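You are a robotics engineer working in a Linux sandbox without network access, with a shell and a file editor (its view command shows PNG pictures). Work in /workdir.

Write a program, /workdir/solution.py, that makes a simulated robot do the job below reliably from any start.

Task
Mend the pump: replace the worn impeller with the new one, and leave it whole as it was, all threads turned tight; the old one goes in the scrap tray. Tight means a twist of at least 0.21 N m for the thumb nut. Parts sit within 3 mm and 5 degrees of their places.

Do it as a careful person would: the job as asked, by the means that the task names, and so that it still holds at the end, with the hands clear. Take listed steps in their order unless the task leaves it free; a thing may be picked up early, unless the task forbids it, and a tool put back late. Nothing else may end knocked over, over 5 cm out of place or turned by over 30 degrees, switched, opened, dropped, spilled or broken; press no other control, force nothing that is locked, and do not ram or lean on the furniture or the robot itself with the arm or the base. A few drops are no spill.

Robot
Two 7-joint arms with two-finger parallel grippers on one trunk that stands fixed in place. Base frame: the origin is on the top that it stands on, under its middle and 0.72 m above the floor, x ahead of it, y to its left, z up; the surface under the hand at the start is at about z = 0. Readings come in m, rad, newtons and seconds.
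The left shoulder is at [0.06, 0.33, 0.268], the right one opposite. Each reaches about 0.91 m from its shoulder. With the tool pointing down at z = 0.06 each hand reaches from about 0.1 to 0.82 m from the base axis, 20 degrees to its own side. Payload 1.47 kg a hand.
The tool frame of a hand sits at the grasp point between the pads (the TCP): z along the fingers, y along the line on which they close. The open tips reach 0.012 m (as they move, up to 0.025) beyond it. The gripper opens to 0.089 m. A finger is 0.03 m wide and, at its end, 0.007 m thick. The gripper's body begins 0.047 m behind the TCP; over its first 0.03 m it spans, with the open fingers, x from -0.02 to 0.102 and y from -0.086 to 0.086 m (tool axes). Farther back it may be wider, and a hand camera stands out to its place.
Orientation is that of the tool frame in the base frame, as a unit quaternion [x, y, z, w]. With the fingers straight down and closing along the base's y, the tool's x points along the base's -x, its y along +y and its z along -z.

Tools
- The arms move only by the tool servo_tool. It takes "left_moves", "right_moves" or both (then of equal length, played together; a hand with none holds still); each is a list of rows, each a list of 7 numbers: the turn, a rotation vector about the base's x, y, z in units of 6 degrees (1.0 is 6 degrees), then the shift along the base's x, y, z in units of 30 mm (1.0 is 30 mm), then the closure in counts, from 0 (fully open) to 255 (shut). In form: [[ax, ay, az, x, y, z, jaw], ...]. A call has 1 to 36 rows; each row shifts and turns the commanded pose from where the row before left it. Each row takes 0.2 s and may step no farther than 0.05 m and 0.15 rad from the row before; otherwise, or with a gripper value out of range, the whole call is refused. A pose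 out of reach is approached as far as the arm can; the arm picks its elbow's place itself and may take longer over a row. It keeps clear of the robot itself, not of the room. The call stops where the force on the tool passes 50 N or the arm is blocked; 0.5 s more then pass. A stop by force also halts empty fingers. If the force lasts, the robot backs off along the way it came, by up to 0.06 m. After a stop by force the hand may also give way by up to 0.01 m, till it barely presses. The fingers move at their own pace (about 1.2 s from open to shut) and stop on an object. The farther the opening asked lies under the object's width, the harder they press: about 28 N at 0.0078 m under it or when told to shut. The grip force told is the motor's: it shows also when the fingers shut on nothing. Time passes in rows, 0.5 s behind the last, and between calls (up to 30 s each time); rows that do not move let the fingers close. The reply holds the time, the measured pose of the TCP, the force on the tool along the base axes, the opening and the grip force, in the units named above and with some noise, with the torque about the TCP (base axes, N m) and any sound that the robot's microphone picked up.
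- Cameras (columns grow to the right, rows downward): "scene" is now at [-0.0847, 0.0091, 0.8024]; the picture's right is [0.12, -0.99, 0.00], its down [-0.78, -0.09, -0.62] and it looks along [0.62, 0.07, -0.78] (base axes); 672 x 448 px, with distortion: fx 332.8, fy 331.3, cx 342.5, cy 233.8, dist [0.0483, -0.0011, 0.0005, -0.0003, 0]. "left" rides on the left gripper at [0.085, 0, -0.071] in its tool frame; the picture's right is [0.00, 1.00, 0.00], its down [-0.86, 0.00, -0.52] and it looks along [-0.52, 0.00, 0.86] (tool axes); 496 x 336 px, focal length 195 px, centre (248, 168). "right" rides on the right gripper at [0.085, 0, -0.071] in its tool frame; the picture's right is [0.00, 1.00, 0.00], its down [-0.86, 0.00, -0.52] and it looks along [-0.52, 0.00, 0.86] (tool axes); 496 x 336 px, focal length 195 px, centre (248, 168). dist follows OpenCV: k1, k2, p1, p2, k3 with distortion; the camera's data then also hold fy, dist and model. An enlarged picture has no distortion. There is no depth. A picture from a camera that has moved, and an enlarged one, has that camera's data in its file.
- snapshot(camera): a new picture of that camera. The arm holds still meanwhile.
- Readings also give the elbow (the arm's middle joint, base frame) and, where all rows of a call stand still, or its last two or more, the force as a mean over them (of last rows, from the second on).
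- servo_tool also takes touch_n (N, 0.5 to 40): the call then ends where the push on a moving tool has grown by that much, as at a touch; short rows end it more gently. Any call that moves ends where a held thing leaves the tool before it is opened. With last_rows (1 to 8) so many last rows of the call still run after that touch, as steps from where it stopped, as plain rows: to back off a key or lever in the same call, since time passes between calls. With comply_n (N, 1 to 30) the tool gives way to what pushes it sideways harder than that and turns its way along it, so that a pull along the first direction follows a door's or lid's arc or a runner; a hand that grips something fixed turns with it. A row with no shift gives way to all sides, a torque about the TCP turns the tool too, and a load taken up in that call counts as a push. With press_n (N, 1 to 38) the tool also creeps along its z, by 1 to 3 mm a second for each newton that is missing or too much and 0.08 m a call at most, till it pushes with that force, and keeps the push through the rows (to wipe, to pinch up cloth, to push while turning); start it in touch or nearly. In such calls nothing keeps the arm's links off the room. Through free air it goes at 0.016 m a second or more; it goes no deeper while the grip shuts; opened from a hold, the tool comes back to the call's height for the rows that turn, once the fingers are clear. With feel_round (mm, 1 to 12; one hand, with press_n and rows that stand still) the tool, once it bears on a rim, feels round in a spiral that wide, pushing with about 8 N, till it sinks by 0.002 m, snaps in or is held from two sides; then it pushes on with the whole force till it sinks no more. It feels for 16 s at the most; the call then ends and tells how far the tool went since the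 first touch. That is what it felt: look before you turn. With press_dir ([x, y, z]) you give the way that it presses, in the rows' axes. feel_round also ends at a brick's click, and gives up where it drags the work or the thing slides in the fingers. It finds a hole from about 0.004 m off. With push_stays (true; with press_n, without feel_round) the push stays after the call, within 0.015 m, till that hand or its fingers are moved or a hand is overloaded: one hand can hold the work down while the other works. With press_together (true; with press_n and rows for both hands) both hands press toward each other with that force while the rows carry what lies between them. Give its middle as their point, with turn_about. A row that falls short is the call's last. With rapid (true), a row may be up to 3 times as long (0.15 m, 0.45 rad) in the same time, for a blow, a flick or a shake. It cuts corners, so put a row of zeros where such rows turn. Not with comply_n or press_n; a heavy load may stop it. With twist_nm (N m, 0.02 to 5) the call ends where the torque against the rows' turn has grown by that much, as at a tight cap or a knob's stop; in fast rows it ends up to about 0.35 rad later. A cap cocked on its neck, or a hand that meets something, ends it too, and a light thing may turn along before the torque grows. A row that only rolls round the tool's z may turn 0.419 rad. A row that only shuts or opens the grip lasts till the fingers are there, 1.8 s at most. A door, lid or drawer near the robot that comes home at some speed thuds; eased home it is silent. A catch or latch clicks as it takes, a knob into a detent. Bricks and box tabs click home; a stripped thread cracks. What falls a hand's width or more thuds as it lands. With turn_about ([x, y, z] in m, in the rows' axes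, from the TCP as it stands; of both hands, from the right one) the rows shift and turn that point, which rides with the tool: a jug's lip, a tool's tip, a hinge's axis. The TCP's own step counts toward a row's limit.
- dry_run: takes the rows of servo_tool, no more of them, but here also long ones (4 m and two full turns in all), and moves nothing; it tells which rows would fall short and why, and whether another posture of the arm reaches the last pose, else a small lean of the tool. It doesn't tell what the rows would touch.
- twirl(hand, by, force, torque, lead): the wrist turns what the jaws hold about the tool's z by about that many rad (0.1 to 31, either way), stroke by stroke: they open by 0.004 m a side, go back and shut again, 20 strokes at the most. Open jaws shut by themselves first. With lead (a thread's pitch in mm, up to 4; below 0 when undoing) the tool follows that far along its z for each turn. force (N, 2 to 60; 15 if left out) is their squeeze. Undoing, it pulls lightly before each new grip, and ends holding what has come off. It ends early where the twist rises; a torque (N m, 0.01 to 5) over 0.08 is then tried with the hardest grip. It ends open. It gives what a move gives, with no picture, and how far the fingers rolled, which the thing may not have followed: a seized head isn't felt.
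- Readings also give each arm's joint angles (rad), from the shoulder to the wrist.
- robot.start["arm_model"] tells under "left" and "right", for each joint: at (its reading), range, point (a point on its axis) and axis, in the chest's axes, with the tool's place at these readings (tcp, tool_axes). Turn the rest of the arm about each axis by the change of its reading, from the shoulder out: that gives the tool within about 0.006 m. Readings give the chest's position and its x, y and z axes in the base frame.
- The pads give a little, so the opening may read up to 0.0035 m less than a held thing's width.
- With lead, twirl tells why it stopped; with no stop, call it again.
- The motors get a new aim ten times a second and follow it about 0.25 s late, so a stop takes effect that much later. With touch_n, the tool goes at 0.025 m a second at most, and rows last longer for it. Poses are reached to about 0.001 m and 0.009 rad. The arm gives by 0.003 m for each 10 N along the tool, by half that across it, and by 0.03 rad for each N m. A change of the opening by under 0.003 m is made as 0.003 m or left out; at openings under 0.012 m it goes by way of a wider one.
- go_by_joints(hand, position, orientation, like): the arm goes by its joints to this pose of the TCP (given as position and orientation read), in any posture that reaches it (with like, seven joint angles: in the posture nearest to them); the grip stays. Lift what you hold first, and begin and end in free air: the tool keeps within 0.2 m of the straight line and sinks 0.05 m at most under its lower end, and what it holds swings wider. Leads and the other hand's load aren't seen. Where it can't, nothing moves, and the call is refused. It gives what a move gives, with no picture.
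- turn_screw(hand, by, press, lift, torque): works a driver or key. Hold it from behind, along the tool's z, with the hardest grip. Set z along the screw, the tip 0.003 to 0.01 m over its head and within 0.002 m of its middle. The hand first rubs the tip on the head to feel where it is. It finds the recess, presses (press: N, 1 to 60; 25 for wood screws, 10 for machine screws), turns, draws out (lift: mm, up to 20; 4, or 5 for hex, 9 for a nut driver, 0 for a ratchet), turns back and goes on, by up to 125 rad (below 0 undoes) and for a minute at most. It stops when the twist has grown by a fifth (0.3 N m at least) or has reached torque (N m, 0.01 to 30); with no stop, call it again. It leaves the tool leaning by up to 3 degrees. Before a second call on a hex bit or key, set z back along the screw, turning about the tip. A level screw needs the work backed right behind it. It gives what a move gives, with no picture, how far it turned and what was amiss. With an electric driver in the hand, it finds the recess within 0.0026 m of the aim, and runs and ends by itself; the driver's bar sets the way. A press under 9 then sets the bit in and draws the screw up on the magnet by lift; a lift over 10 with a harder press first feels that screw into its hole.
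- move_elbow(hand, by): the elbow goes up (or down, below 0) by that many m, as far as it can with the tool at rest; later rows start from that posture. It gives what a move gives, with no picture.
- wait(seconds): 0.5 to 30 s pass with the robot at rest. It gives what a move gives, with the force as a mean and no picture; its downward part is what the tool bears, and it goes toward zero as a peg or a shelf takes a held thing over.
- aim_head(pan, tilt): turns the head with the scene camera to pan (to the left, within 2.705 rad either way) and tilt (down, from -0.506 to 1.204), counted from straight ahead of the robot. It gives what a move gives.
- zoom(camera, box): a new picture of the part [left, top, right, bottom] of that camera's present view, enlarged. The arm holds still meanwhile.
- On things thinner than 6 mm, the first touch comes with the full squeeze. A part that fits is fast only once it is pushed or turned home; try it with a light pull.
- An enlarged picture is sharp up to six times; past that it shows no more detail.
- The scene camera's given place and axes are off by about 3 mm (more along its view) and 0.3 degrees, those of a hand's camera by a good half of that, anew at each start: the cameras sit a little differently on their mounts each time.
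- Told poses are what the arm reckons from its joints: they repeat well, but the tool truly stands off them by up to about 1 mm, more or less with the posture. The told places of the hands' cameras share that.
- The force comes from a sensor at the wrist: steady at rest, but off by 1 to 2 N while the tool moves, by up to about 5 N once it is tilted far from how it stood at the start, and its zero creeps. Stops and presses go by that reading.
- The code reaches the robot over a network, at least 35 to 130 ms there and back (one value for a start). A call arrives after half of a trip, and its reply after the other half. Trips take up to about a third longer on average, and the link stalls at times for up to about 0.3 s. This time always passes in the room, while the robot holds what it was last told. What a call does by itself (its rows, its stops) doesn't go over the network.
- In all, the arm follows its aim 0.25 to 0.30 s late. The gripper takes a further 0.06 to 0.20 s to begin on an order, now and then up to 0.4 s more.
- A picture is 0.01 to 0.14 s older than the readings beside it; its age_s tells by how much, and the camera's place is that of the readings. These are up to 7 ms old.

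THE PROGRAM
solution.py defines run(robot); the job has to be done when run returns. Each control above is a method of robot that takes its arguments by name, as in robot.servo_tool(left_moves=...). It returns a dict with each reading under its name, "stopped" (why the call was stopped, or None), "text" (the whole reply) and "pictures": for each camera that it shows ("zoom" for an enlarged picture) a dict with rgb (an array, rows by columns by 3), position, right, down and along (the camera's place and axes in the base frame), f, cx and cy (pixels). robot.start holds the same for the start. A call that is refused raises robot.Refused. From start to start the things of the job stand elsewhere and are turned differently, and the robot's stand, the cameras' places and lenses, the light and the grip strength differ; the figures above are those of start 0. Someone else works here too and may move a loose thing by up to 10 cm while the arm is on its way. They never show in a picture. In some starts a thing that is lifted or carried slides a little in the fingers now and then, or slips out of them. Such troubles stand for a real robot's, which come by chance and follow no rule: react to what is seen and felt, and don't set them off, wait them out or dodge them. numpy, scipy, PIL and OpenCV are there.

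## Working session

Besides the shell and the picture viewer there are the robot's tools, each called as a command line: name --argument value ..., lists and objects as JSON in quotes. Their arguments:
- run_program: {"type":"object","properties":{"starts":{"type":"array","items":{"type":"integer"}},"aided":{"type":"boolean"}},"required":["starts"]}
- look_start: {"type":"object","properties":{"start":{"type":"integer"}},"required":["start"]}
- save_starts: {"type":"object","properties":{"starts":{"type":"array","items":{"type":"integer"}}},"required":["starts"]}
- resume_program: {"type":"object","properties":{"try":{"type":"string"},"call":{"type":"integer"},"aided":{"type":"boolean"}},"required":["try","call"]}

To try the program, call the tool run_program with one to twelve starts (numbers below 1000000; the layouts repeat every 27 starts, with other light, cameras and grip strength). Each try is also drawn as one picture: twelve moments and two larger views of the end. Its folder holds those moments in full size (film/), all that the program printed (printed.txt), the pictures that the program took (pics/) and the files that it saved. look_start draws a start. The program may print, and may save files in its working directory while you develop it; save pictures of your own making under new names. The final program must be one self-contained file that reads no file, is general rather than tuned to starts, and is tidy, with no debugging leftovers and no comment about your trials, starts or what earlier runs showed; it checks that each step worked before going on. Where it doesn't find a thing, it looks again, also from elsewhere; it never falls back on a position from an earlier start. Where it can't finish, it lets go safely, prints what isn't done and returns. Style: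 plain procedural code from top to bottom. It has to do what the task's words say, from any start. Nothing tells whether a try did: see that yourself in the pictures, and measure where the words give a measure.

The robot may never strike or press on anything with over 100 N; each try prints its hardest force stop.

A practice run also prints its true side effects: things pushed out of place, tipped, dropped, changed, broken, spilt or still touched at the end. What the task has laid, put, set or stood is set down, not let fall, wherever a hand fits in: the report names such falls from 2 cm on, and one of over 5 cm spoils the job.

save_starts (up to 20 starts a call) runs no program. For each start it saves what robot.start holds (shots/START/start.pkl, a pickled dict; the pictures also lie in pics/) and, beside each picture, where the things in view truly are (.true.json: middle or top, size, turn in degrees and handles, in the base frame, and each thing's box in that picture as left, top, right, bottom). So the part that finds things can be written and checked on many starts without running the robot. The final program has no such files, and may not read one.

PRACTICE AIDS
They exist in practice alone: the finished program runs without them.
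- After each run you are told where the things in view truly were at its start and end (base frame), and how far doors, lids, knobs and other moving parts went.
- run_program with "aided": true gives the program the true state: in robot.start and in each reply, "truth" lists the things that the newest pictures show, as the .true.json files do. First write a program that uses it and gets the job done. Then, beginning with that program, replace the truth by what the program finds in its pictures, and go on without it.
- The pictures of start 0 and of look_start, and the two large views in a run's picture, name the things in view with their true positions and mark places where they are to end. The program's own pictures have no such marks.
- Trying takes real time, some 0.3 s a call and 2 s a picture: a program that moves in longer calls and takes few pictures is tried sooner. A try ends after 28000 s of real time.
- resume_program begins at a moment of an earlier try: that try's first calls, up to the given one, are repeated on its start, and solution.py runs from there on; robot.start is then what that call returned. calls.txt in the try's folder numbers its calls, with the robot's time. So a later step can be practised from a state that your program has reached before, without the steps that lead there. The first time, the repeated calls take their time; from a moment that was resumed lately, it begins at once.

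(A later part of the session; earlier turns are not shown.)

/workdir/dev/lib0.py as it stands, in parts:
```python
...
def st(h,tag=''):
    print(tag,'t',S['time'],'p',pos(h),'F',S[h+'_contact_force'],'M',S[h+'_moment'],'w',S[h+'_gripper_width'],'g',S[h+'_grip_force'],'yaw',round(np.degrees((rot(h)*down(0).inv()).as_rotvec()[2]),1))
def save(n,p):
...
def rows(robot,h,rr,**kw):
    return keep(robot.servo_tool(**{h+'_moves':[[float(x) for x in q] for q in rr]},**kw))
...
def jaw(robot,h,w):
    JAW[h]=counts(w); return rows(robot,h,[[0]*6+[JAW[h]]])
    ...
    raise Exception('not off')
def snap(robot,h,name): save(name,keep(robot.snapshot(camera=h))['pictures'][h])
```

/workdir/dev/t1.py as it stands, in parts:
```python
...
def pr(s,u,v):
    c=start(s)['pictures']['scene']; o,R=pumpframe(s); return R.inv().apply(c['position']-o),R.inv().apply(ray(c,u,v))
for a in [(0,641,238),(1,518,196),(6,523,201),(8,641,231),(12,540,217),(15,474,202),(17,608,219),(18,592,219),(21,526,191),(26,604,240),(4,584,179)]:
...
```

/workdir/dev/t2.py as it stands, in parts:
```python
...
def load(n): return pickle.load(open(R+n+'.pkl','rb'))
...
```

View /workdir/dev/v.png

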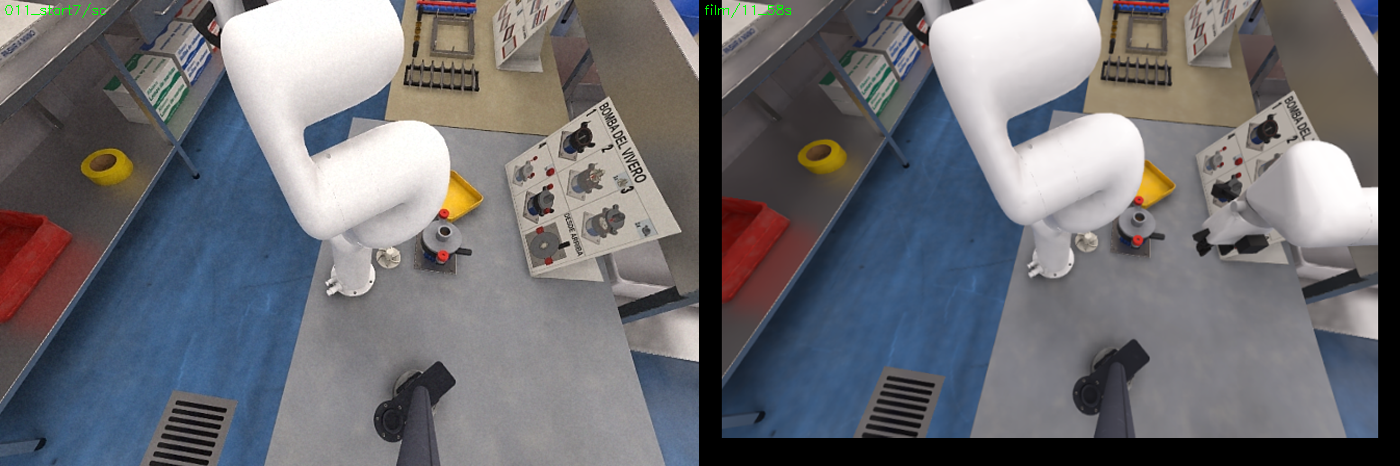

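```bash
cd /workdir; cat > dev/p1_head.py <<'E'
"""Mend the pump: swap the worn impeller for the new one and close the pump again.

The two thumb nuts and the cover are taken off and stood on the bench, the worn
impeller is laid in the scrap tray, the new one is set on the shaft, and cover
and nuts go back to where they were measured before they came off.

Lengths are in m, angles in rad. A part's place is the middle of its foot.
"""
import re
from types import SimpleNamespace

import cv2
import numpy as np
from scipy import ndimage
from scipy.optimize import least_squares
from scipy.spatial.transform import Rotation as Rot

UP = np.array([0.0, 0.0, 1.0])

# The robot.
SHOULDER = {"left": np.array([0.06, 0.33, 0.268]), "right": np.array([0.06, -0.33, 0.268])}
SIDE = {"left": 1.0, "right": -1.0}
OTHER = {"left": "right", "right": "left"}
FULL_OPENING = 0.089
TIP = 0.025                  # fingertips beyond the TCP at a narrow opening
SPIN_LIMIT = 2.85            # the last joint is kept within this
PARK_AZIMUTH = 2.0           # an idle arm points this far to its own side
CRUISE = 0.44                # TCP height for swinging an arm in or out
HAND_CAMERA = SimpleNamespace(at=np.array([0.085, 0.0, -0.071]), f=194.6, size=(496, 336),
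                              axes=np.array([[0, 1, 0], [-0.8545, 0, -0.5195], [-0.5195, 0, 0.8545]]))

# The pump.
STUD_OFFSET = 0.068          # from the shaft to each stud
STUD_TOP = 0.095
SHAFT_TOP = 0.080
SPOUT_TOP = 0.108
NUT_SEAT, COVER_SEAT, IMPELLER_SEAT = 0.080, 0.072, 0.052
PITCH = 0.001
TIGHT_TWISTS = (0.32, 0.28, 0.25)    # N m asked for in turn; 0.21 is the least that will do
TRAY_WIDTH, TRAY_RIM, TRAY_FLOOR = 0.15, 0.035, 0.004

# The loose parts. width: between the pads; tips: fingertip height over the foot;
# tint: weights of L, a and b in finding edges; leans: tool leans to take it with;
# rings: its circular edges as (x of the middle, z, radius, half that shows).
NUT = SimpleNamespace(
    radius=0.014, height=0.018, width=0.028, tips=0.002, tint=(0.25, 1.0, 0.3), leans=(0.0,),
    rings=[(0, 0.0, 0.0136, "near"), (0, 0.018, 0.0136, "far"), (0, 0.018, 0.00375, "all")])
COVER = SimpleNamespace(
    radius=0.081, height=0.036, width=0.038, tips=0.014, tint=(1.0, 0.5, 0.5), leans=(0.0,),
    rings=[(0, 0.008, 0.053, "flanks"), (0, 0.036, 0.019, "all"), (0, 0.036, 0.0145, "all"),
           (STUD_OFFSET, 0.008, 0.0035, "all"), (-STUD_OFFSET, 0.008, 0.0035, "all"),
           (STUD_OFFSET, 0.008, 0.013, "outer"), (-STUD_OFFSET, 0.008, 0.013, "outer")])
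IMPELLER = SimpleNamespace(
    radius=0.036, height=0.040, width=0.022, tips=0.0235, tint=(1.0, 1.0, 1.0),
    leans=(0.0, 0.26, 0.52, 0.75, -0.3),
    rings=[(0, 0.0, 0.036, "near"), (0, 0.003, 0.036, "far"), (0, 0.040, 0.0093, "all")])

# The map of the bench.
CELL = 0.005
GRID = np.stack(np.meshgrid(np.arange(-0.2, 1.05, CELL), np.arange(-0.85, 0.85, CELL), [0.0],
                            indexing="ij"), -1)[:, :, 0]


class Setback(Exception):
    """A step did not work out and can be tried again."""


class GiveUp(Exception):
    """The job cannot be finished."""


def wrap(angle):
    return (angle + np.pi) % (2 * np.pi) - np.pi


def level(angle):
    """The horizontal unit vector at this azimuth."""
    return np.array([np.cos(angle), np.sin(angle), 0.0])


def bearing(vector):
    return np.arctan2(vector[1], vector[0])


def apart(a, b):
    """Horizontal distance."""
    return np.linalg.norm((np.asarray(a) - b)[..., :2], axis=-1)


def upright(yaw):
    return Rot.from_euler("z", yaw)


E
cat > dev/p2_motion.py <<'E'
# ---------------------------------------------------------------- moving the arms

def call(job, control, **arguments):
    """Use a control of the robot and keep its readings."""
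    try:
        reply = getattr(job.robot, control)(**arguments)
    except job.robot.Refused as refusal:
        raise Setback(f"{control} was refused: {refusal}")
    job.now.update(reply)
    return reply


def tool_pose(job, hand):
    return np.array(job.now[hand + "_position"]), Rot.from_quat(job.now[hand + "_orientation"])


def attitude(heading, lean=0.0):
    """Fingers down, the camera on the side `heading`, the fingers leaning toward that side."""
    return Rot.from_euler("ZYX", [heading, -lean, np.pi])


def heading_and_lean(turn):
    across, along = turn.apply([[0, 1, 0], [0, 0, 1]])
    heading = bearing(across) + np.pi / 2
    return heading, np.arctan2(along @ level(heading), -along[2])


def raised(pose, by):
    return pose[0] + by * UP, pose[1]


def spin_joint(job, hand):
    """The last joint's angle, counted anticlockwise as seen from above."""
    return SIDE[hand] * job.now[hand + "_joint angles"][6]


def stance_of(hand, pose, spin_near=0.0):
    """A pose about the shoulder: azimuth, radius, height, the camera's spin from outward, lean."""
    offset = pose[0] - SHOULDER[hand]
    heading, lean = heading_and_lean(pose[1])
    spin = spin_near + wrap(heading - bearing(offset) - spin_near)
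    return np.array([bearing(offset), np.hypot(*offset[:2]), pose[0][2], spin, lean])


def present_stance(job, hand):
    return stance_of(hand, tool_pose(job, hand), spin_joint(job, hand))


def pose_of(hand, stance):
    azimuth, radius, height, spin, lean = stance
    position = SHOULDER[hand] + radius * level(azimuth)
    position[2] = height
    return position, attitude(azimuth + spin, lean)


def sweep(hand, stances):
    """Poses that lead through these stances on arcs about the shoulder."""
    poses = []
    for a, b in zip(stances, stances[1:]):
        change = b - a
        count = int(np.ceil(max(abs(change[0]) / 0.4, abs(change[0] + change[3]) / 0.8, 1e-6)))
        poses += [pose_of(hand, a + change * k / count) for k in range(1, count + 1)]
    return poses


def route(hand, start, goal, height):
    """Up, across at `height` or more, and down to the pose `goal`."""
    end = stance_of(hand, goal)
    over_start, over_end = start.copy(), end.copy()
    over_start[2], over_end[2] = max(start[2], height), max(end[2], height)
    stances = [start, over_start, over_end, end]
    if start[2] > CRUISE - 0.05:
        stances.insert(2, np.array([end[0], min(max(end[1], 0.3), 0.42), CRUISE - 0.04, end[3], end[4]]))
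    return sweep(hand, stances)


def rows_through(job, hand, poses, step=np.inf, turn_step=np.inf):
    rows, (position, turn) = [], tool_pose(job, hand)
    for next_position, next_turn in poses:
        shift, twist = next_position - position, (next_turn * turn.inv()).as_rotvec()
        count = int(np.ceil(max(np.linalg.norm(shift) / step, np.linalg.norm(twist) / turn_step, 1e-6)))
        rows += [[*(twist / count / np.radians(6)), *(shift / count / 0.03), job.jaw[hand]]] * count
        position, turn = next_position, next_turn
    return rows


def roll_rows(job, hand, angle):
    """Rows that turn the upright tool on the spot, anticlockwise as seen from above."""
    count = int(np.ceil(abs(angle) / 0.41 + 1e-6))
    axis = -tool_pose(job, hand)[1].apply(UP)
    return [[*(axis * angle / count / np.radians(6)), 0, 0, 0, job.jaw[hand]]] * count


def jaw_rows(job, hand, opening):
    job.jaw[hand] = 255 * min(max(1 - opening / FULL_OPENING, 0.0), 1.0)
    return [[0, 0, 0, 0, 0, 0, job.jaw[hand]]]


def first_short_row(job, hand, rows):
    """The index of the first row that the arm could not follow, or None."""
    reply = call(job, "dry_run", **{hand + "_moves": np.array(rows, float).tolist()})
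    short = re.search(r"would fall short: rows? (\d+)", reply["text"])
    return int(short.group(1)) - 1 if short else None


def holds(job, hand, part):
    width = job.now[hand + "_gripper_width"]
    return abs(width - part.kind.width) < 0.004 and job.now[hand + "_grip_force"] > 5


def play(job, hand, rows, **guards):
    """Run rows. Tells whether a guard ended them; any other stop is a setback."""
    for first in range(0, len(rows), 36):
        batch = np.array(rows[first:first + 36], float).tolist()
        stopped = call(job, "servo_tool", **{hand + "_moves": batch}, **guards)["stopped"]
        if job.held and not holds(job, hand, job.held):
            part, job.held = job.held, None
            part.at, part.lost = tool_pose(job, hand)[0] * [1, 1, 0], True
            raise Setback(f"the {part.name} slipped out of the fingers")
        if stopped and guards and "asked" in stopped:
            return True
        if stopped:
            raise Setback(stopped)
    return False


def follow(job, hand, poses, step=0.04):
    """Move through free air and make sure that the hand arrives."""
    play(job, hand, rows_through(job, hand, poses, step, 0.14))
    position, turn = tool_pose(job, hand)
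    if np.linalg.norm(position - poses[-1][0]) > 0.006 or (turn * poses[-1][1].inv()).magnitude() > 0.06:
        raise Setback(f"the {hand} hand fell short")


def settle(job, hand, pose):
    """Come to a pose nearby as closely as the arm can."""
    for _ in range(3):
        follow(job, hand, [pose], 0.015)
        if apart(tool_pose(job, hand)[0], pose[0]) < 0.0005:
            break


def feel(job, hand, pose, force, step=0.004):
    """Move slowly toward a pose. Tells whether a push of `force` N came first."""
    return play(job, hand, rows_through(job, hand, [pose], step, 0.05), touch_n=force)


def park(job, hand):
    """Raise an arm and swing it out to its own side."""
    start = present_stance(job, hand)
    high = start.copy()
    high[1], high[2] = min(max(start[1], 0.3), 0.5), CRUISE
    lifted = start.copy()
    lifted[2] = max(start[2], travel_height(job))
    home = np.array([SIDE[hand] * PARK_AZIMUTH, 0.3, CRUISE + 0.04, 0.0, 0.0])
    follow(job, hand, sweep(hand, [start, lifted, high, home]), 0.048)
    job.hand = None


def take_hand(job, hand):
    """One arm works at a time; the other keeps out of its way."""
    if job.hand not in (None, hand):
        park(job, job.hand)
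    job.hand = hand


def travel_height(job, part=None):
    """TCP height at which the fingers, and a part in them, pass over the pump."""
    top = SPOUT_TOP if job.cover is None or job.cover.seated else STUD_TOP + 0.004
    return top + 0.015 + TIP + (part.kind.tips + 0.004 if part else 0.0)


def travel(job, hand, goal):
    poses = route(hand, present_stance(job, hand), goal, travel_height(job, job.held))
    follow(job, hand, poses, 0.03 if job.held else 0.045)


E
cat > dev/p3_vision.py <<'E'
# ---------------------------------------------------------------- pictures

def view_of(picture, mount=None):
    """A picture with its camera; `mount` corrects a hand camera's told place and axes."""
    at = np.array(picture["position"], float)
    axes = np.array([picture["right"], picture["down"], picture["along"]], float)
    if mount is not None:
        at, axes = at + mount[:3] @ axes, Rot.from_rotvec(mount[3:]).as_matrix().T @ axes
    rgb = np.asarray(picture["rgb"])
    return SimpleNamespace(
        at=at, axes=axes, size=rgb.shape[1::-1], f=np.array([picture["f"], picture.get("fy", picture["f"])]),
        centre=np.array([picture["cx"], picture["cy"]]), dist=np.array(picture.get("dist", np.zeros(5)), float),
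        lab=cv2.cvtColor(rgb.astype(np.float32) / 255, cv2.COLOR_RGB2Lab))


def project(view, points):
    local = (points - view.at) @ view.axes.T
    flat = local[..., :2] / np.maximum(local[..., 2:], 1e-3)
    square = np.minimum((flat ** 2).sum(-1, keepdims=True), 4.0)
    return view.centre + view.f * flat * (1 + view.dist[0] * square + view.dist[1] * square ** 2)


def back_project(view, pixel, height):
    """Where the ray through a pixel meets the level plane at `height`."""
    bent = flat = (np.asarray(pixel) - view.centre) / view.f
    for _ in range(5):
        flat = bent / (1 + view.dist[0] * (flat @ flat) + view.dist[1] * (flat @ flat) ** 2)
    ray = np.append(flat, 1.0) @ view.axes
    return view.at + ray * (height - view.at[2]) / min(ray[2], -1e-3)


def pixel_size(view, point):
    return max((point - view.at) @ view.axes[2], 0.02) / view.f[0]


def in_frame(view, pixels):
    return ((pixels >= 0) & (pixels <= np.array(view.size) - 1)).all(-1)


def sample(image, pixels):
    """Interpolated values of an image at a two-dimensional array of pixels."""
    pixels = np.clip(pixels, -1e4, 1e4).astype(np.float32)
    return cv2.remap(image, pixels[..., 0], pixels[..., 1], cv2.INTER_LINEAR, borderMode=cv2.BORDER_REPLICATE)


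def snapshot(job, camera):
    return view_of(call(job, "snapshot", camera=camera)["pictures"][camera], job.mount.get(camera))


def close_up(job, hand, point, radius):
    """An enlarged picture of what lies within `radius` of a point."""
    position, turn = tool_pose(job, hand)
    local = HAND_CAMERA.axes @ (turn.inv().apply(point - position) - HAND_CAMERA.at)
    size = np.array(HAND_CAMERA.size)
    middle = size / 2 + HAND_CAMERA.f * local[:2] / local[2]
    half = np.minimum(size / size[1] * max(HAND_CAMERA.f * radius / local[2], 30), size / 2)
    middle = np.clip(middle, half, size - half)
    box = np.round(np.concatenate([middle - half, middle + half])).astype(int).tolist()
    return call(job, "zoom", camera=hand, box=box)["pictures"]["zoom"]


def is_red(lab):
    return (lab[..., 1] > 22) & (lab[..., 1] > 0.9 * lab[..., 2])


def is_yellow(lab):
    return (lab[..., 2] > 35) & (lab[..., 2] > 1.8 * lab[..., 1]) & (lab[..., 0] > 35)


def is_brown(lab):
    return (lab[..., 2] > 8) & (lab[..., 1] > 3) & (lab[..., 2] > 1.1 * lab[..., 1]) & (lab[..., 0] < 50) \
        & ~is_yellow(lab)


# ---------------------------------------------------------------- fitting a part's outline

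def outline(kind, eye, count=48):
    """Points and tangents of the edges that show from `eye`, all in the part's own frame."""
    points, tangents = [], []
    for x, z, radius, half in kind.rings:
        angles = np.linspace(0, 2 * np.pi, count if radius > 0.005 else count // 2, endpoint=False)
        outward = np.stack([np.cos(angles), np.sin(angles), 0 * angles], 1)
        ring = [x, 0, z] + radius * outward
        faces_eye = ((eye - ring) * outward).sum(1) > 0
        shown = {"all": np.ones(len(ring), bool), "near": faces_eye, "far": ~faces_eye,
                 "flanks": abs(outward[:, 1]) > 0.3, "outer": outward[:, 0] * np.sign(x) > -0.4}[half]
        points.append(ring[shown])
        tangents.append(np.cross(UP, outward[shown]))
    return np.concatenate(points), np.concatenate(tangents)


def normals(view, points, tangents):
    """Pixels of edge points, and unit vectors across the edge there."""
    pixels = project(view, points)
    along = project(view, points + 1e-4 * tangents) - pixels
    along /= np.maximum(np.linalg.norm(along, axis=-1, keepdims=True), 1e-9)
    return pixels, along[..., ::-1] * [1, -1]


def edge_field(view, kind, blur):
    """Per pixel, the doubled angle of the colour gradient; its length is 1 on a clear edge."""
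    image = cv2.GaussianBlur(view.lab * np.float32(kind.tint), (0, 0), blur)
    down, right = np.gradient(image, axis=(0, 1))
    xx, yy, xy = (right * right).sum(-1), (down * down).sum(-1), (right * down).sum(-1)
    faint = 4 * np.median(xx + yy) + ((3.0 if kind is NUT else 0.5) / blur) ** 2
    return np.stack([xx - yy, 2 * xy], -1) / (xx + yy + faint)[..., None]


def outline_scores(view, field, kind, places, turn, hidden=None):
    """How well the picture's edges agree with the part at each of these places, up to 1."""
    points, tangents = outline(kind, turn.inv().apply(view.at - places.mean(0)), 32)
    points, tangents = turn.apply(points), turn.apply(tangents)
    if hidden:
        shown = ~hidden(view, points + places.mean(0))
        points, tangents = points[shown], tangents[shown]
    scores = []
    for first in range(0, len(places), 10000):
        pixels, across = normals(view, places[first:first + 10000, None] + points, tangents)
        doubled = np.stack([across[..., 0] ** 2 - across[..., 1] ** 2, 2 * across[..., 0] * across[..., 1]], -1)
        scores.append(((sample(field, pixels) * doubled).sum(-1) * in_frame(view, pixels)).mean(1))
    return np.concatenate(scores)


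def best_match(view, kind, places, turns, step, hidden=None):
    """The score, place and turn of the best of these guesses, which lie `step` apart."""
    field = edge_field(view, kind, max(1.0, 0.55 * step / pixel_size(view, places.mean(0))))
    scores = np.array([outline_scores(view, field, kind, places, turn, hidden) for turn in turns])
    k, i = np.unravel_index(scores.argmax(), scores.shape)
    return scores[k, i], places[i], turns[k]


def lattice(middle, span, step, axes=((1, 0, 0), (0, 1, 0))):
    offsets = np.arange(-span, span + step / 2, step)
    return middle + np.stack(np.meshgrid(offsets, offsets), -1).reshape(-1, 2) @ np.array(axes, float)


def fit_outline(view, kind, at, turn, freedom, hidden=None):
    """Draw the outline onto the picture's edges.

    `freedom` tells how far the part may shift along and turn about its own axes.
    Gives its place, its turn and the share of the outline that lies on an edge.
    """
    metres = pixel_size(view, at)
    image = cv2.GaussianBlur(view.lab * np.float32(kind.tint), (0, 0), max(1.0, 0.00015 / metres))
    change = np.zeros(6)

    def moved(by):
        return at + turn.apply(by[:3] * freedom[:3]), turn * Rot.from_rotvec(by[3:] * freedom[3:])

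    for reach in (0.0022, 0.0015, 0.001, 0.0007, 0.0007):
        place, pose = moved(change)
        points, tangents = outline(kind, pose.inv().apply(view.at - place), 96)
        world = place + pose.apply(points)
        pixels, across = normals(view, world, pose.apply(tangents))
        shown = in_frame(view, pixels) & (~hidden(view, world) if hidden else True)
        if shown.sum() < 20:
            return at, turn, 0.0
        points, pixels, across = points[shown], pixels[shown], across[shown]
        reach = max(reach / metres, 2.0)
        offsets = np.linspace(-reach, reach, 41)
        probes = pixels[:, None] + offsets[:, None] * across[:, None]
        slope = np.linalg.norm(sample(image, probes + across[:, None]) - sample(image, probes - across[:, None]),
                               axis=-1)
        peak = (slope * np.exp(-0.5 * (offsets / reach) ** 2)).argmax(1)
        strength = slope[np.arange(len(peak)), peak]
        crest = np.maximum(slope - 0.7 * strength[:, None], 0) * (abs(offsets - offsets[peak, None]) < 3.0) + 1e-9
        found = pixels + across * ((crest * offsets).sum(1) / crest.sum(1))[:, None]
        weight = strength ** 2 / (strength ** 2 + 1.5 ** 2) * (abs(peak - 20) < 20)

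        def misses(by):
            place, pose = moved(by)
            return ((project(view, place + pose.apply(points)) - found) * across).sum(1) * metres

        change = least_squares(lambda by: np.concatenate([weight * misses(by) / 0.0003, by * 0.5]), change,
                               loss="cauchy", max_nfev=15).x
    on_edge = (abs(misses(change)) < max(0.0006, metres)) & (weight > 0.35)
    return *moved(change), on_edge.mean()


def behind_fingers(job, hand):
    """A test for points that the hand hides from its own camera."""
    position, turn = tool_pose(job, hand)
    gap = job.now[hand + "_gripper_width"] / 2

    def hidden(view, points):
        rays = points[:, None] + np.linspace(0.01, 0.8, 40)[:, None] * (view.at - points)[:, None]
        x, y, z = np.moveaxis((rays - position) @ turn.as_matrix(), -1, 0)
        finger = (abs(x) < 0.017) & (z < TIP + 0.002) & (abs(y) > gap - 0.0015) \
            & (abs(y) < gap + 0.012 + 0.7 * (TIP - z))
        return (finger | ((z < -0.045) & (x < 0.04))).any(1)

    return hidden


def fit_standing(view, part, at, span, hidden=None, loose=0.0003):
    """Find an upright part within `span` of `at`; `loose` is the doubt about its height."""
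    yaws = part.yaw + (np.radians(np.arange(-8, 9, 2)) if part.kind is COVER else np.zeros(1))
    _, at, turn = best_match(view, part.kind, lattice(at, span, 0.0015), [upright(yaw) for yaw in yaws],
                             0.0015, hidden)
    freedom = np.array([0.005, 0.005, loose, 1e-4, 1e-4, 0.05 if part.kind is COVER else 1e-4]) * \
        [1, 1, 1 if loose > 0.001 else 0.1, 1, 1, 1]
    return fit_outline(view, part.kind, at, turn, freedom, hidden)


def fit_held(view, part, at, turn, hidden):
    """Find a part between the fingers, where it may have slid or tipped; `turn` has its y across them."""
    slides = lattice(at, 0.012, 0.0015, turn.apply([[1, 0, 0], [0, 0, 1]]))
    pivot = (part.kind.tips + 0.008) * UP
    guesses = []
    for tip in np.radians([0, -5, 5, -10, 10, -16, 16, -23, 23]):
        tipped = turn * Rot.from_euler("y", tip)
        score, place, _ = best_match(view, part.kind, slides + turn.apply(pivot) - tipped.apply(pivot), [tipped],
                                     0.0015, hidden)
        guesses.append((score - 0.1 * abs(tip), place, tipped))
        if tip == 0 and score > 0.75:
            break
    _, at, turn = max(guesses, key=lambda guess: guess[0])
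    freedom = np.array([0.004, 0.001, 0.004, 0.003, 0.05, 0.05 if part.kind is COVER else 1e-4])
    return fit_outline(view, part.kind, at, turn, freedom, hidden)


E
cat > dev/t3.py <<'E'
import pickle,sys,time
exec(open('/workdir/dev/p1_head.py').read()+open('/workdir/dev/p2_motion.py').read()+open('/workdir/dev/p3_vision.py').read())
np.set_printoptions(precision=4,suppress=True,linewidth=150)
def draw(view,kind,at,turn,hidden=None):
    im=(cv2.cvtColor(view.lab,cv2.COLOR_Lab2BGR)*255).clip(0,255).astype(np.uint8).copy()
    p,_=outline(kind,turn.inv().apply(view.at-at),96); w=at+turn.apply(p)
    hid=hidden(view,w) if hidden else np.zeros(len(w),bool)
    for q,h in zip(project(view,w),hid): cv2.circle(im,(int(round(q[0]*8)),int(round(q[1]*8))),9,(255,0,255) if h else (0,255,0),-1,cv2.LINE_AA,3)
    return im
def tile(ims,cols,w=480):
    ims=[cv2.resize(i,(w,w*336//496),interpolation=cv2.INTER_AREA) for i in ims]
    while len(ims)%cols: ims.append(ims[0]*0)
    cv2.imwrite('/workdir/dev/v.png',np.vstack([np.hstack(ims[i:i+cols]) for i in range(0,len(ims),cols)]))
if __name__=='__main__':
  ims=[]
  for n,kind,at,held in [('010_start0/t38',NUT,(0.3,0.16,0),0),('010_start0/c4',COVER,(0.47,0.22,0),0),('010_start0/c0',COVER,(0.45,0.06,0.072),0),('010_start0/w0',IMPELLER,(0.45,0.06,0.052),0),('010_start0/i0',IMPELLER,(0.669,0.108,0),0),('004_start0/a2',NUT,(0.382,0.06,0.08),0),
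     ('010_start0/n51',NUT,(0.519,0.061,0.134),1),('010_start0/c2',COVER,(0.45,0.061,0.108),1),('010_start0/w2',IMPELLER,(0.45,0.06,0.104),1)]:
    c,S=pickle.load(open('/workdir/runs/'+n+'.pkl','rb')); job=SimpleNamespace(now=S); v=view_of(c); hid=behind_fingers(job,'left'); part=SimpleNamespace(kind=kind,yaw=0.0); at=np.array(at,float); t=time.time()
    if held: a,tn,q=fit_held(v,part,at,upright(heading_and_lean(tool_pose(job,'left')[1])[0]),hid)
    else: a,tn,q=fit_standing(v,part,at,0.012,hid)
    print(n,(a-at)*1000,np.degrees(tn.as_euler('ZYX')),round(q,2),round(time.time()-t,2)); ims.append(draw(v,kind,a,tn,hid))
  tile(ims,3,560)
E
python3 dev/t3.py
```

```text
010_start0/t38 [-1.7761  1.1286 -0.0254] [-0.     -0.0003 -0.0002] 0.7 0.06
010_start0/c4 [-3.4381  0.7053 -2.1507] [ 0.2166 -0.1339  0.0024] 0.94 0.14
010_start0/c0 [-3.5928  0.3479 -2.0934] [ 0.1275 -0.0049  0.0017] 0.85 0.14
010_start0/w0 [-4.4971  0.3021 -2.3202] [-0.     -0.0036  0.0015] 0.9 0.05
010_start0/i0 [-4.0715  2.0007 -2.9659] [-0.     -0.0038  0.0014] 0.95 0.05
004_start0/a2 [ 5.0047 -1.7276 -4.4333] [ 0.     -0.0007  0.    ] 0.94 0.05
010_start0/n51 [  8.517  -12.3875 -10.7982] [130.2013   6.1998  -0.0296] 0.93 0.21
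010_start0/c2 [-4.0025  0.4055 -1.9094] [ 0.6266 -0.2316  0.3015] 0.85 0.27
010_start0/w2 [-4.2068  0.3623  1.9062] [-0.0101  8.6044  0.8177] 0.84 0.2
```

View /workdir/dev/v.png

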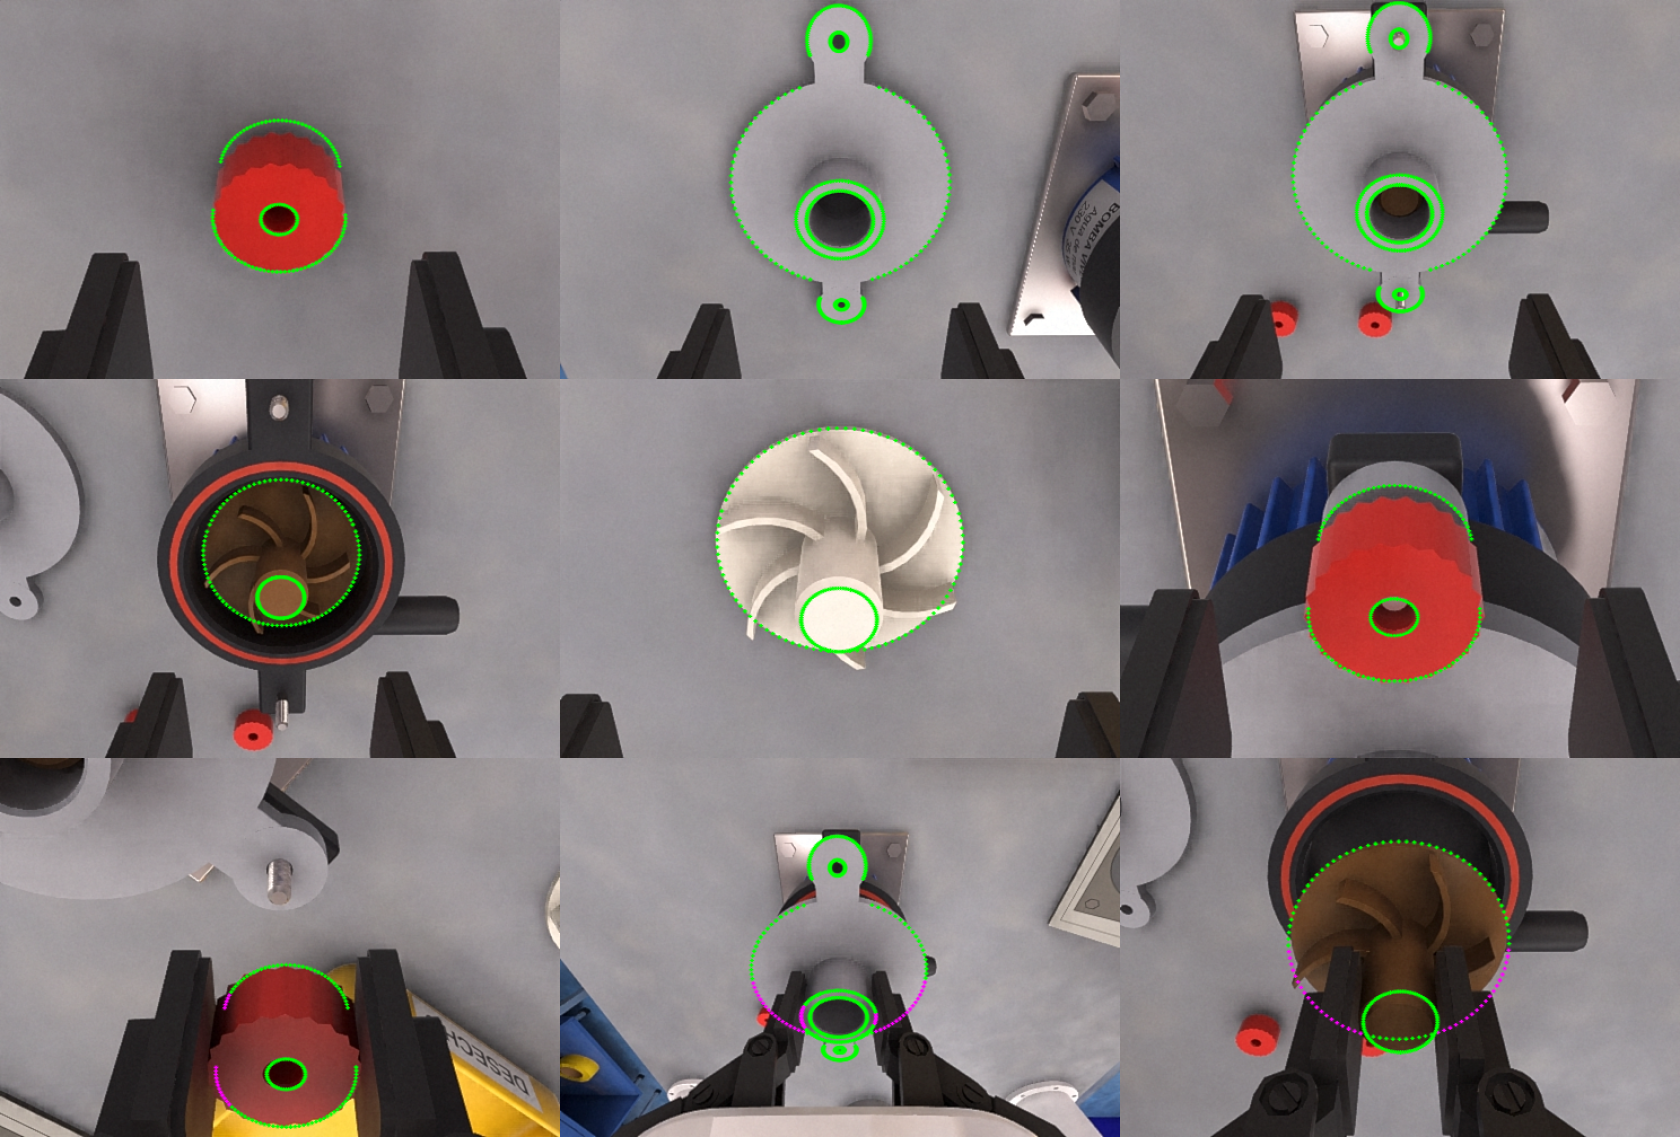

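```bash
cd /workdir; ls -la . dev runs; cat dev/p1_head.py
```

```text
.:
total 36
drwxr-xr-x  7 agent agent 4096 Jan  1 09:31 .
drwxr-xr-x 22 root  root  4096 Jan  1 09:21 ..
drwxr-xr-x  2 agent agent 4096 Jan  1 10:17 dev
drwxr-xr-x  2 agent agent 4096 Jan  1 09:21 pics
drwxr-xr-x 11 agent agent 4096 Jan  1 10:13 runs
drwxr-xr-x 29 agent agent 4096 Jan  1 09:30 shots
-rw-r--r--  1 agent agent 6656 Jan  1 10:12 solution.py
drwxr-xr-x  3 agent agent 4096 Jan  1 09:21 start0

dev:
total 13860
drwxr-xr-x 2 agent agent    4096 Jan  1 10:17 .
drwxr-xr-x 7 agent agent    4096 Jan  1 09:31 ..
-rw-r--r-- 1 agent agent    1837 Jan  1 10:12 e1.py
-rw-r--r-- 1 agent agent    1649 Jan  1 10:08 geo.py
-rw-r--r-- 1 agent agent    4819 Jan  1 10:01 lib0.py
-rw-r--r-- 1 agent agent     560 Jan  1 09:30 list.py
-rw-r--r-- 1 agent agent 3962425 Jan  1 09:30 m0.png
-rw-r--r-- 1 agent agent 3915686 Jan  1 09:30 m1.png
-rw-r--r-- 1 agent agent 3892193 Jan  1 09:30 m2.png
-rw-r--r-- 1 agent agent     655 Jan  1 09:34 mont.py
-rw-r--r-- 1 agent agent    3508 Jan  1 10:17 p1_head.py
-rw-r--r-- 1 agent agent    6799 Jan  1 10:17 p2_motion.py
-rw-r--r-- 1 agent agent   10763 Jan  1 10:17 p3_vision.py
-rw-r--r-- 1 agent agent     385 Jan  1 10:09 t1.py
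-rw-r--r-- 1 agent agent     962 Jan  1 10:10 t2.py
-rw-r--r-- 1 agent agent    1862 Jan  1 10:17 t3.py
-rw-r--r-- 1 agent agent 2344059 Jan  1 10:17 v.png

runs:
total 44
drwxr-xr-x 11 agent agent 4096 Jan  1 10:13 .
drwxr-xr-x  7 agent agent 4096 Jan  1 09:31 ..
drwxr-xr-x  4 agent agent 4096 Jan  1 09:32 003_start13
drwxr-xr-x  4 agent agent 4096 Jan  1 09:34 004_start0
drwxr-xr-x  4 agent agent 4096 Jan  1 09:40 005_start0
drwxr-xr-x  4 agent agent 4096 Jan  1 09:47 006_start0
drwxr-xr-x  4 agent agent 4096 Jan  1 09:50 007_start0
drwxr-xr-x  4 agent agent 4096 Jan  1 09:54 008_start0
drwxr-xr-x  4 agent agent 4096 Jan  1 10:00 009_start0
drwxr-xr-x  4 agent agent 4096 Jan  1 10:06 010_start0
drwxr-xr-x  4 agent agent 4096 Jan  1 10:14 011_start7
"""Mend the pump: swap the worn impeller for the new one and close the pump again.

The two thumb nuts and the cover are taken off and stood on the bench, the worn
impeller is laid in the scrap tray, the new one is set on the shaft, and cover
and nuts go back to where they were measured before they came off.

Lengths are in m, angles in rad. A part's place is the middle of its foot.
"""
import re
from types import SimpleNamespace

import cv2
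import numpy as np
from scipy import ndimage
from scipy.optimize import least_squares
from scipy.spatial.transform import Rotation as Rot

UP = np.array([0.0, 0.0, 1.0])

# The robot.
SHOULDER = {"left": np.array([0.06, 0.33, 0.268]), "right": np.array([0.06, -0.33, 0.268])}
SIDE = {"left": 1.0, "right": -1.0}
OTHER = {"left": "right", "right": "left"}
FULL_OPENING = 0.089
TIP = 0.025                  # fingertips beyond the TCP at a narrow opening
SPIN_LIMIT = 2.85            # the last joint is kept within this
PARK_AZIMUTH = 2.0           # an idle arm points this far to its own side
CRUISE = 0.44                # TCP height for swinging an arm in or out
HAND_CAMERA = SimpleNamespace(at=np.array([0.085, 0.0, -0.071]), f=194.6, size=(496, 336),
                              axes=np.array([[0, 1, 0], [-0.8545, 0, -0.5195], [-0.5195, 0, 0.8545]]))

# The pump.
STUD_OFFSET = 0.068          # from the shaft to each stud
STUD_TOP = 0.095
SHAFT_TOP = 0.080
SPOUT_TOP = 0.108
NUT_SEAT, COVER_SEAT, IMPELLER_SEAT = 0.080, 0.072, 0.052
PITCH = 0.001
TIGHT_TWISTS = (0.32, 0.28, 0.25)    # N m asked for in turn; 0.21 is the least that will do
TRAY_WIDTH, TRAY_RIM, TRAY_FLOOR = 0.15, 0.035, 0.004

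# The loose parts. width: between the pads; tips: fingertip height over the foot;
# tint: weights of L, a and b in finding edges; leans: tool leans to take it with;
# rings: its circular edges as (x of the middle, z, radius, half that shows).
NUT = SimpleNamespace(
    radius=0.014, height=0.018, width=0.028, tips=0.002, tint=(0.25, 1.0, 0.3), leans=(0.0,),
    rings=[(0, 0.0, 0.0136, "near"), (0, 0.018, 0.0136, "far"), (0, 0.018, 0.00375, "all")])
COVER = SimpleNamespace(
    radius=0.081, height=0.036, width=0.038, tips=0.014, tint=(1.0, 0.5, 0.5), leans=(0.0,),
    rings=[(0, 0.008, 0.053, "flanks"), (0, 0.036, 0.019, "all"), (0, 0.036, 0.0145, "all"),
           (STUD_OFFSET, 0.008, 0.0035, "all"), (-STUD_OFFSET, 0.008, 0.0035, "all"),
           (STUD_OFFSET, 0.008, 0.013, "outer"), (-STUD_OFFSET, 0.008, 0.013, "outer")])
IMPELLER = SimpleNamespace(
    radius=0.036, height=0.040, width=0.022, tips=0.0235, tint=(1.0, 1.0, 1.0),
    leans=(0.0, 0.26, 0.52, 0.75, -0.3),
    rings=[(0, 0.0, 0.036, "near"), (0, 0.003, 0.036, "far"), (0, 0.040, 0.0093, "all")])

# The map of the bench.
CELL = 0.005
GRID = np.stack(np.meshgrid(np.arange(-0.2, 1.05, CELL), np.arange(-0.85, 0.85, CELL), [0.0],
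                            indexing="ij"), -1)[:, :, 0]


class Setback(Exception):
    """A step did not work out and can be tried again."""


class GiveUp(Exception):
    """The job cannot be finished."""


def wrap(angle):
    return (angle + np.pi) % (2 * np.pi) - np.pi


def level(angle):
    """The horizontal unit vector at this azimuth."""
    return np.array([np.cos(angle), np.sin(angle), 0.0])


def bearing(vector):
    return np.arctan2(vector[1], vector[0])


def apart(a, b):
    """Horizontal distance."""
    return np.linalg.norm((np.asarray(a) - b)[..., :2], axis=-1)


def upright(yaw):
    return Rot.from_euler("z", yaw)
```

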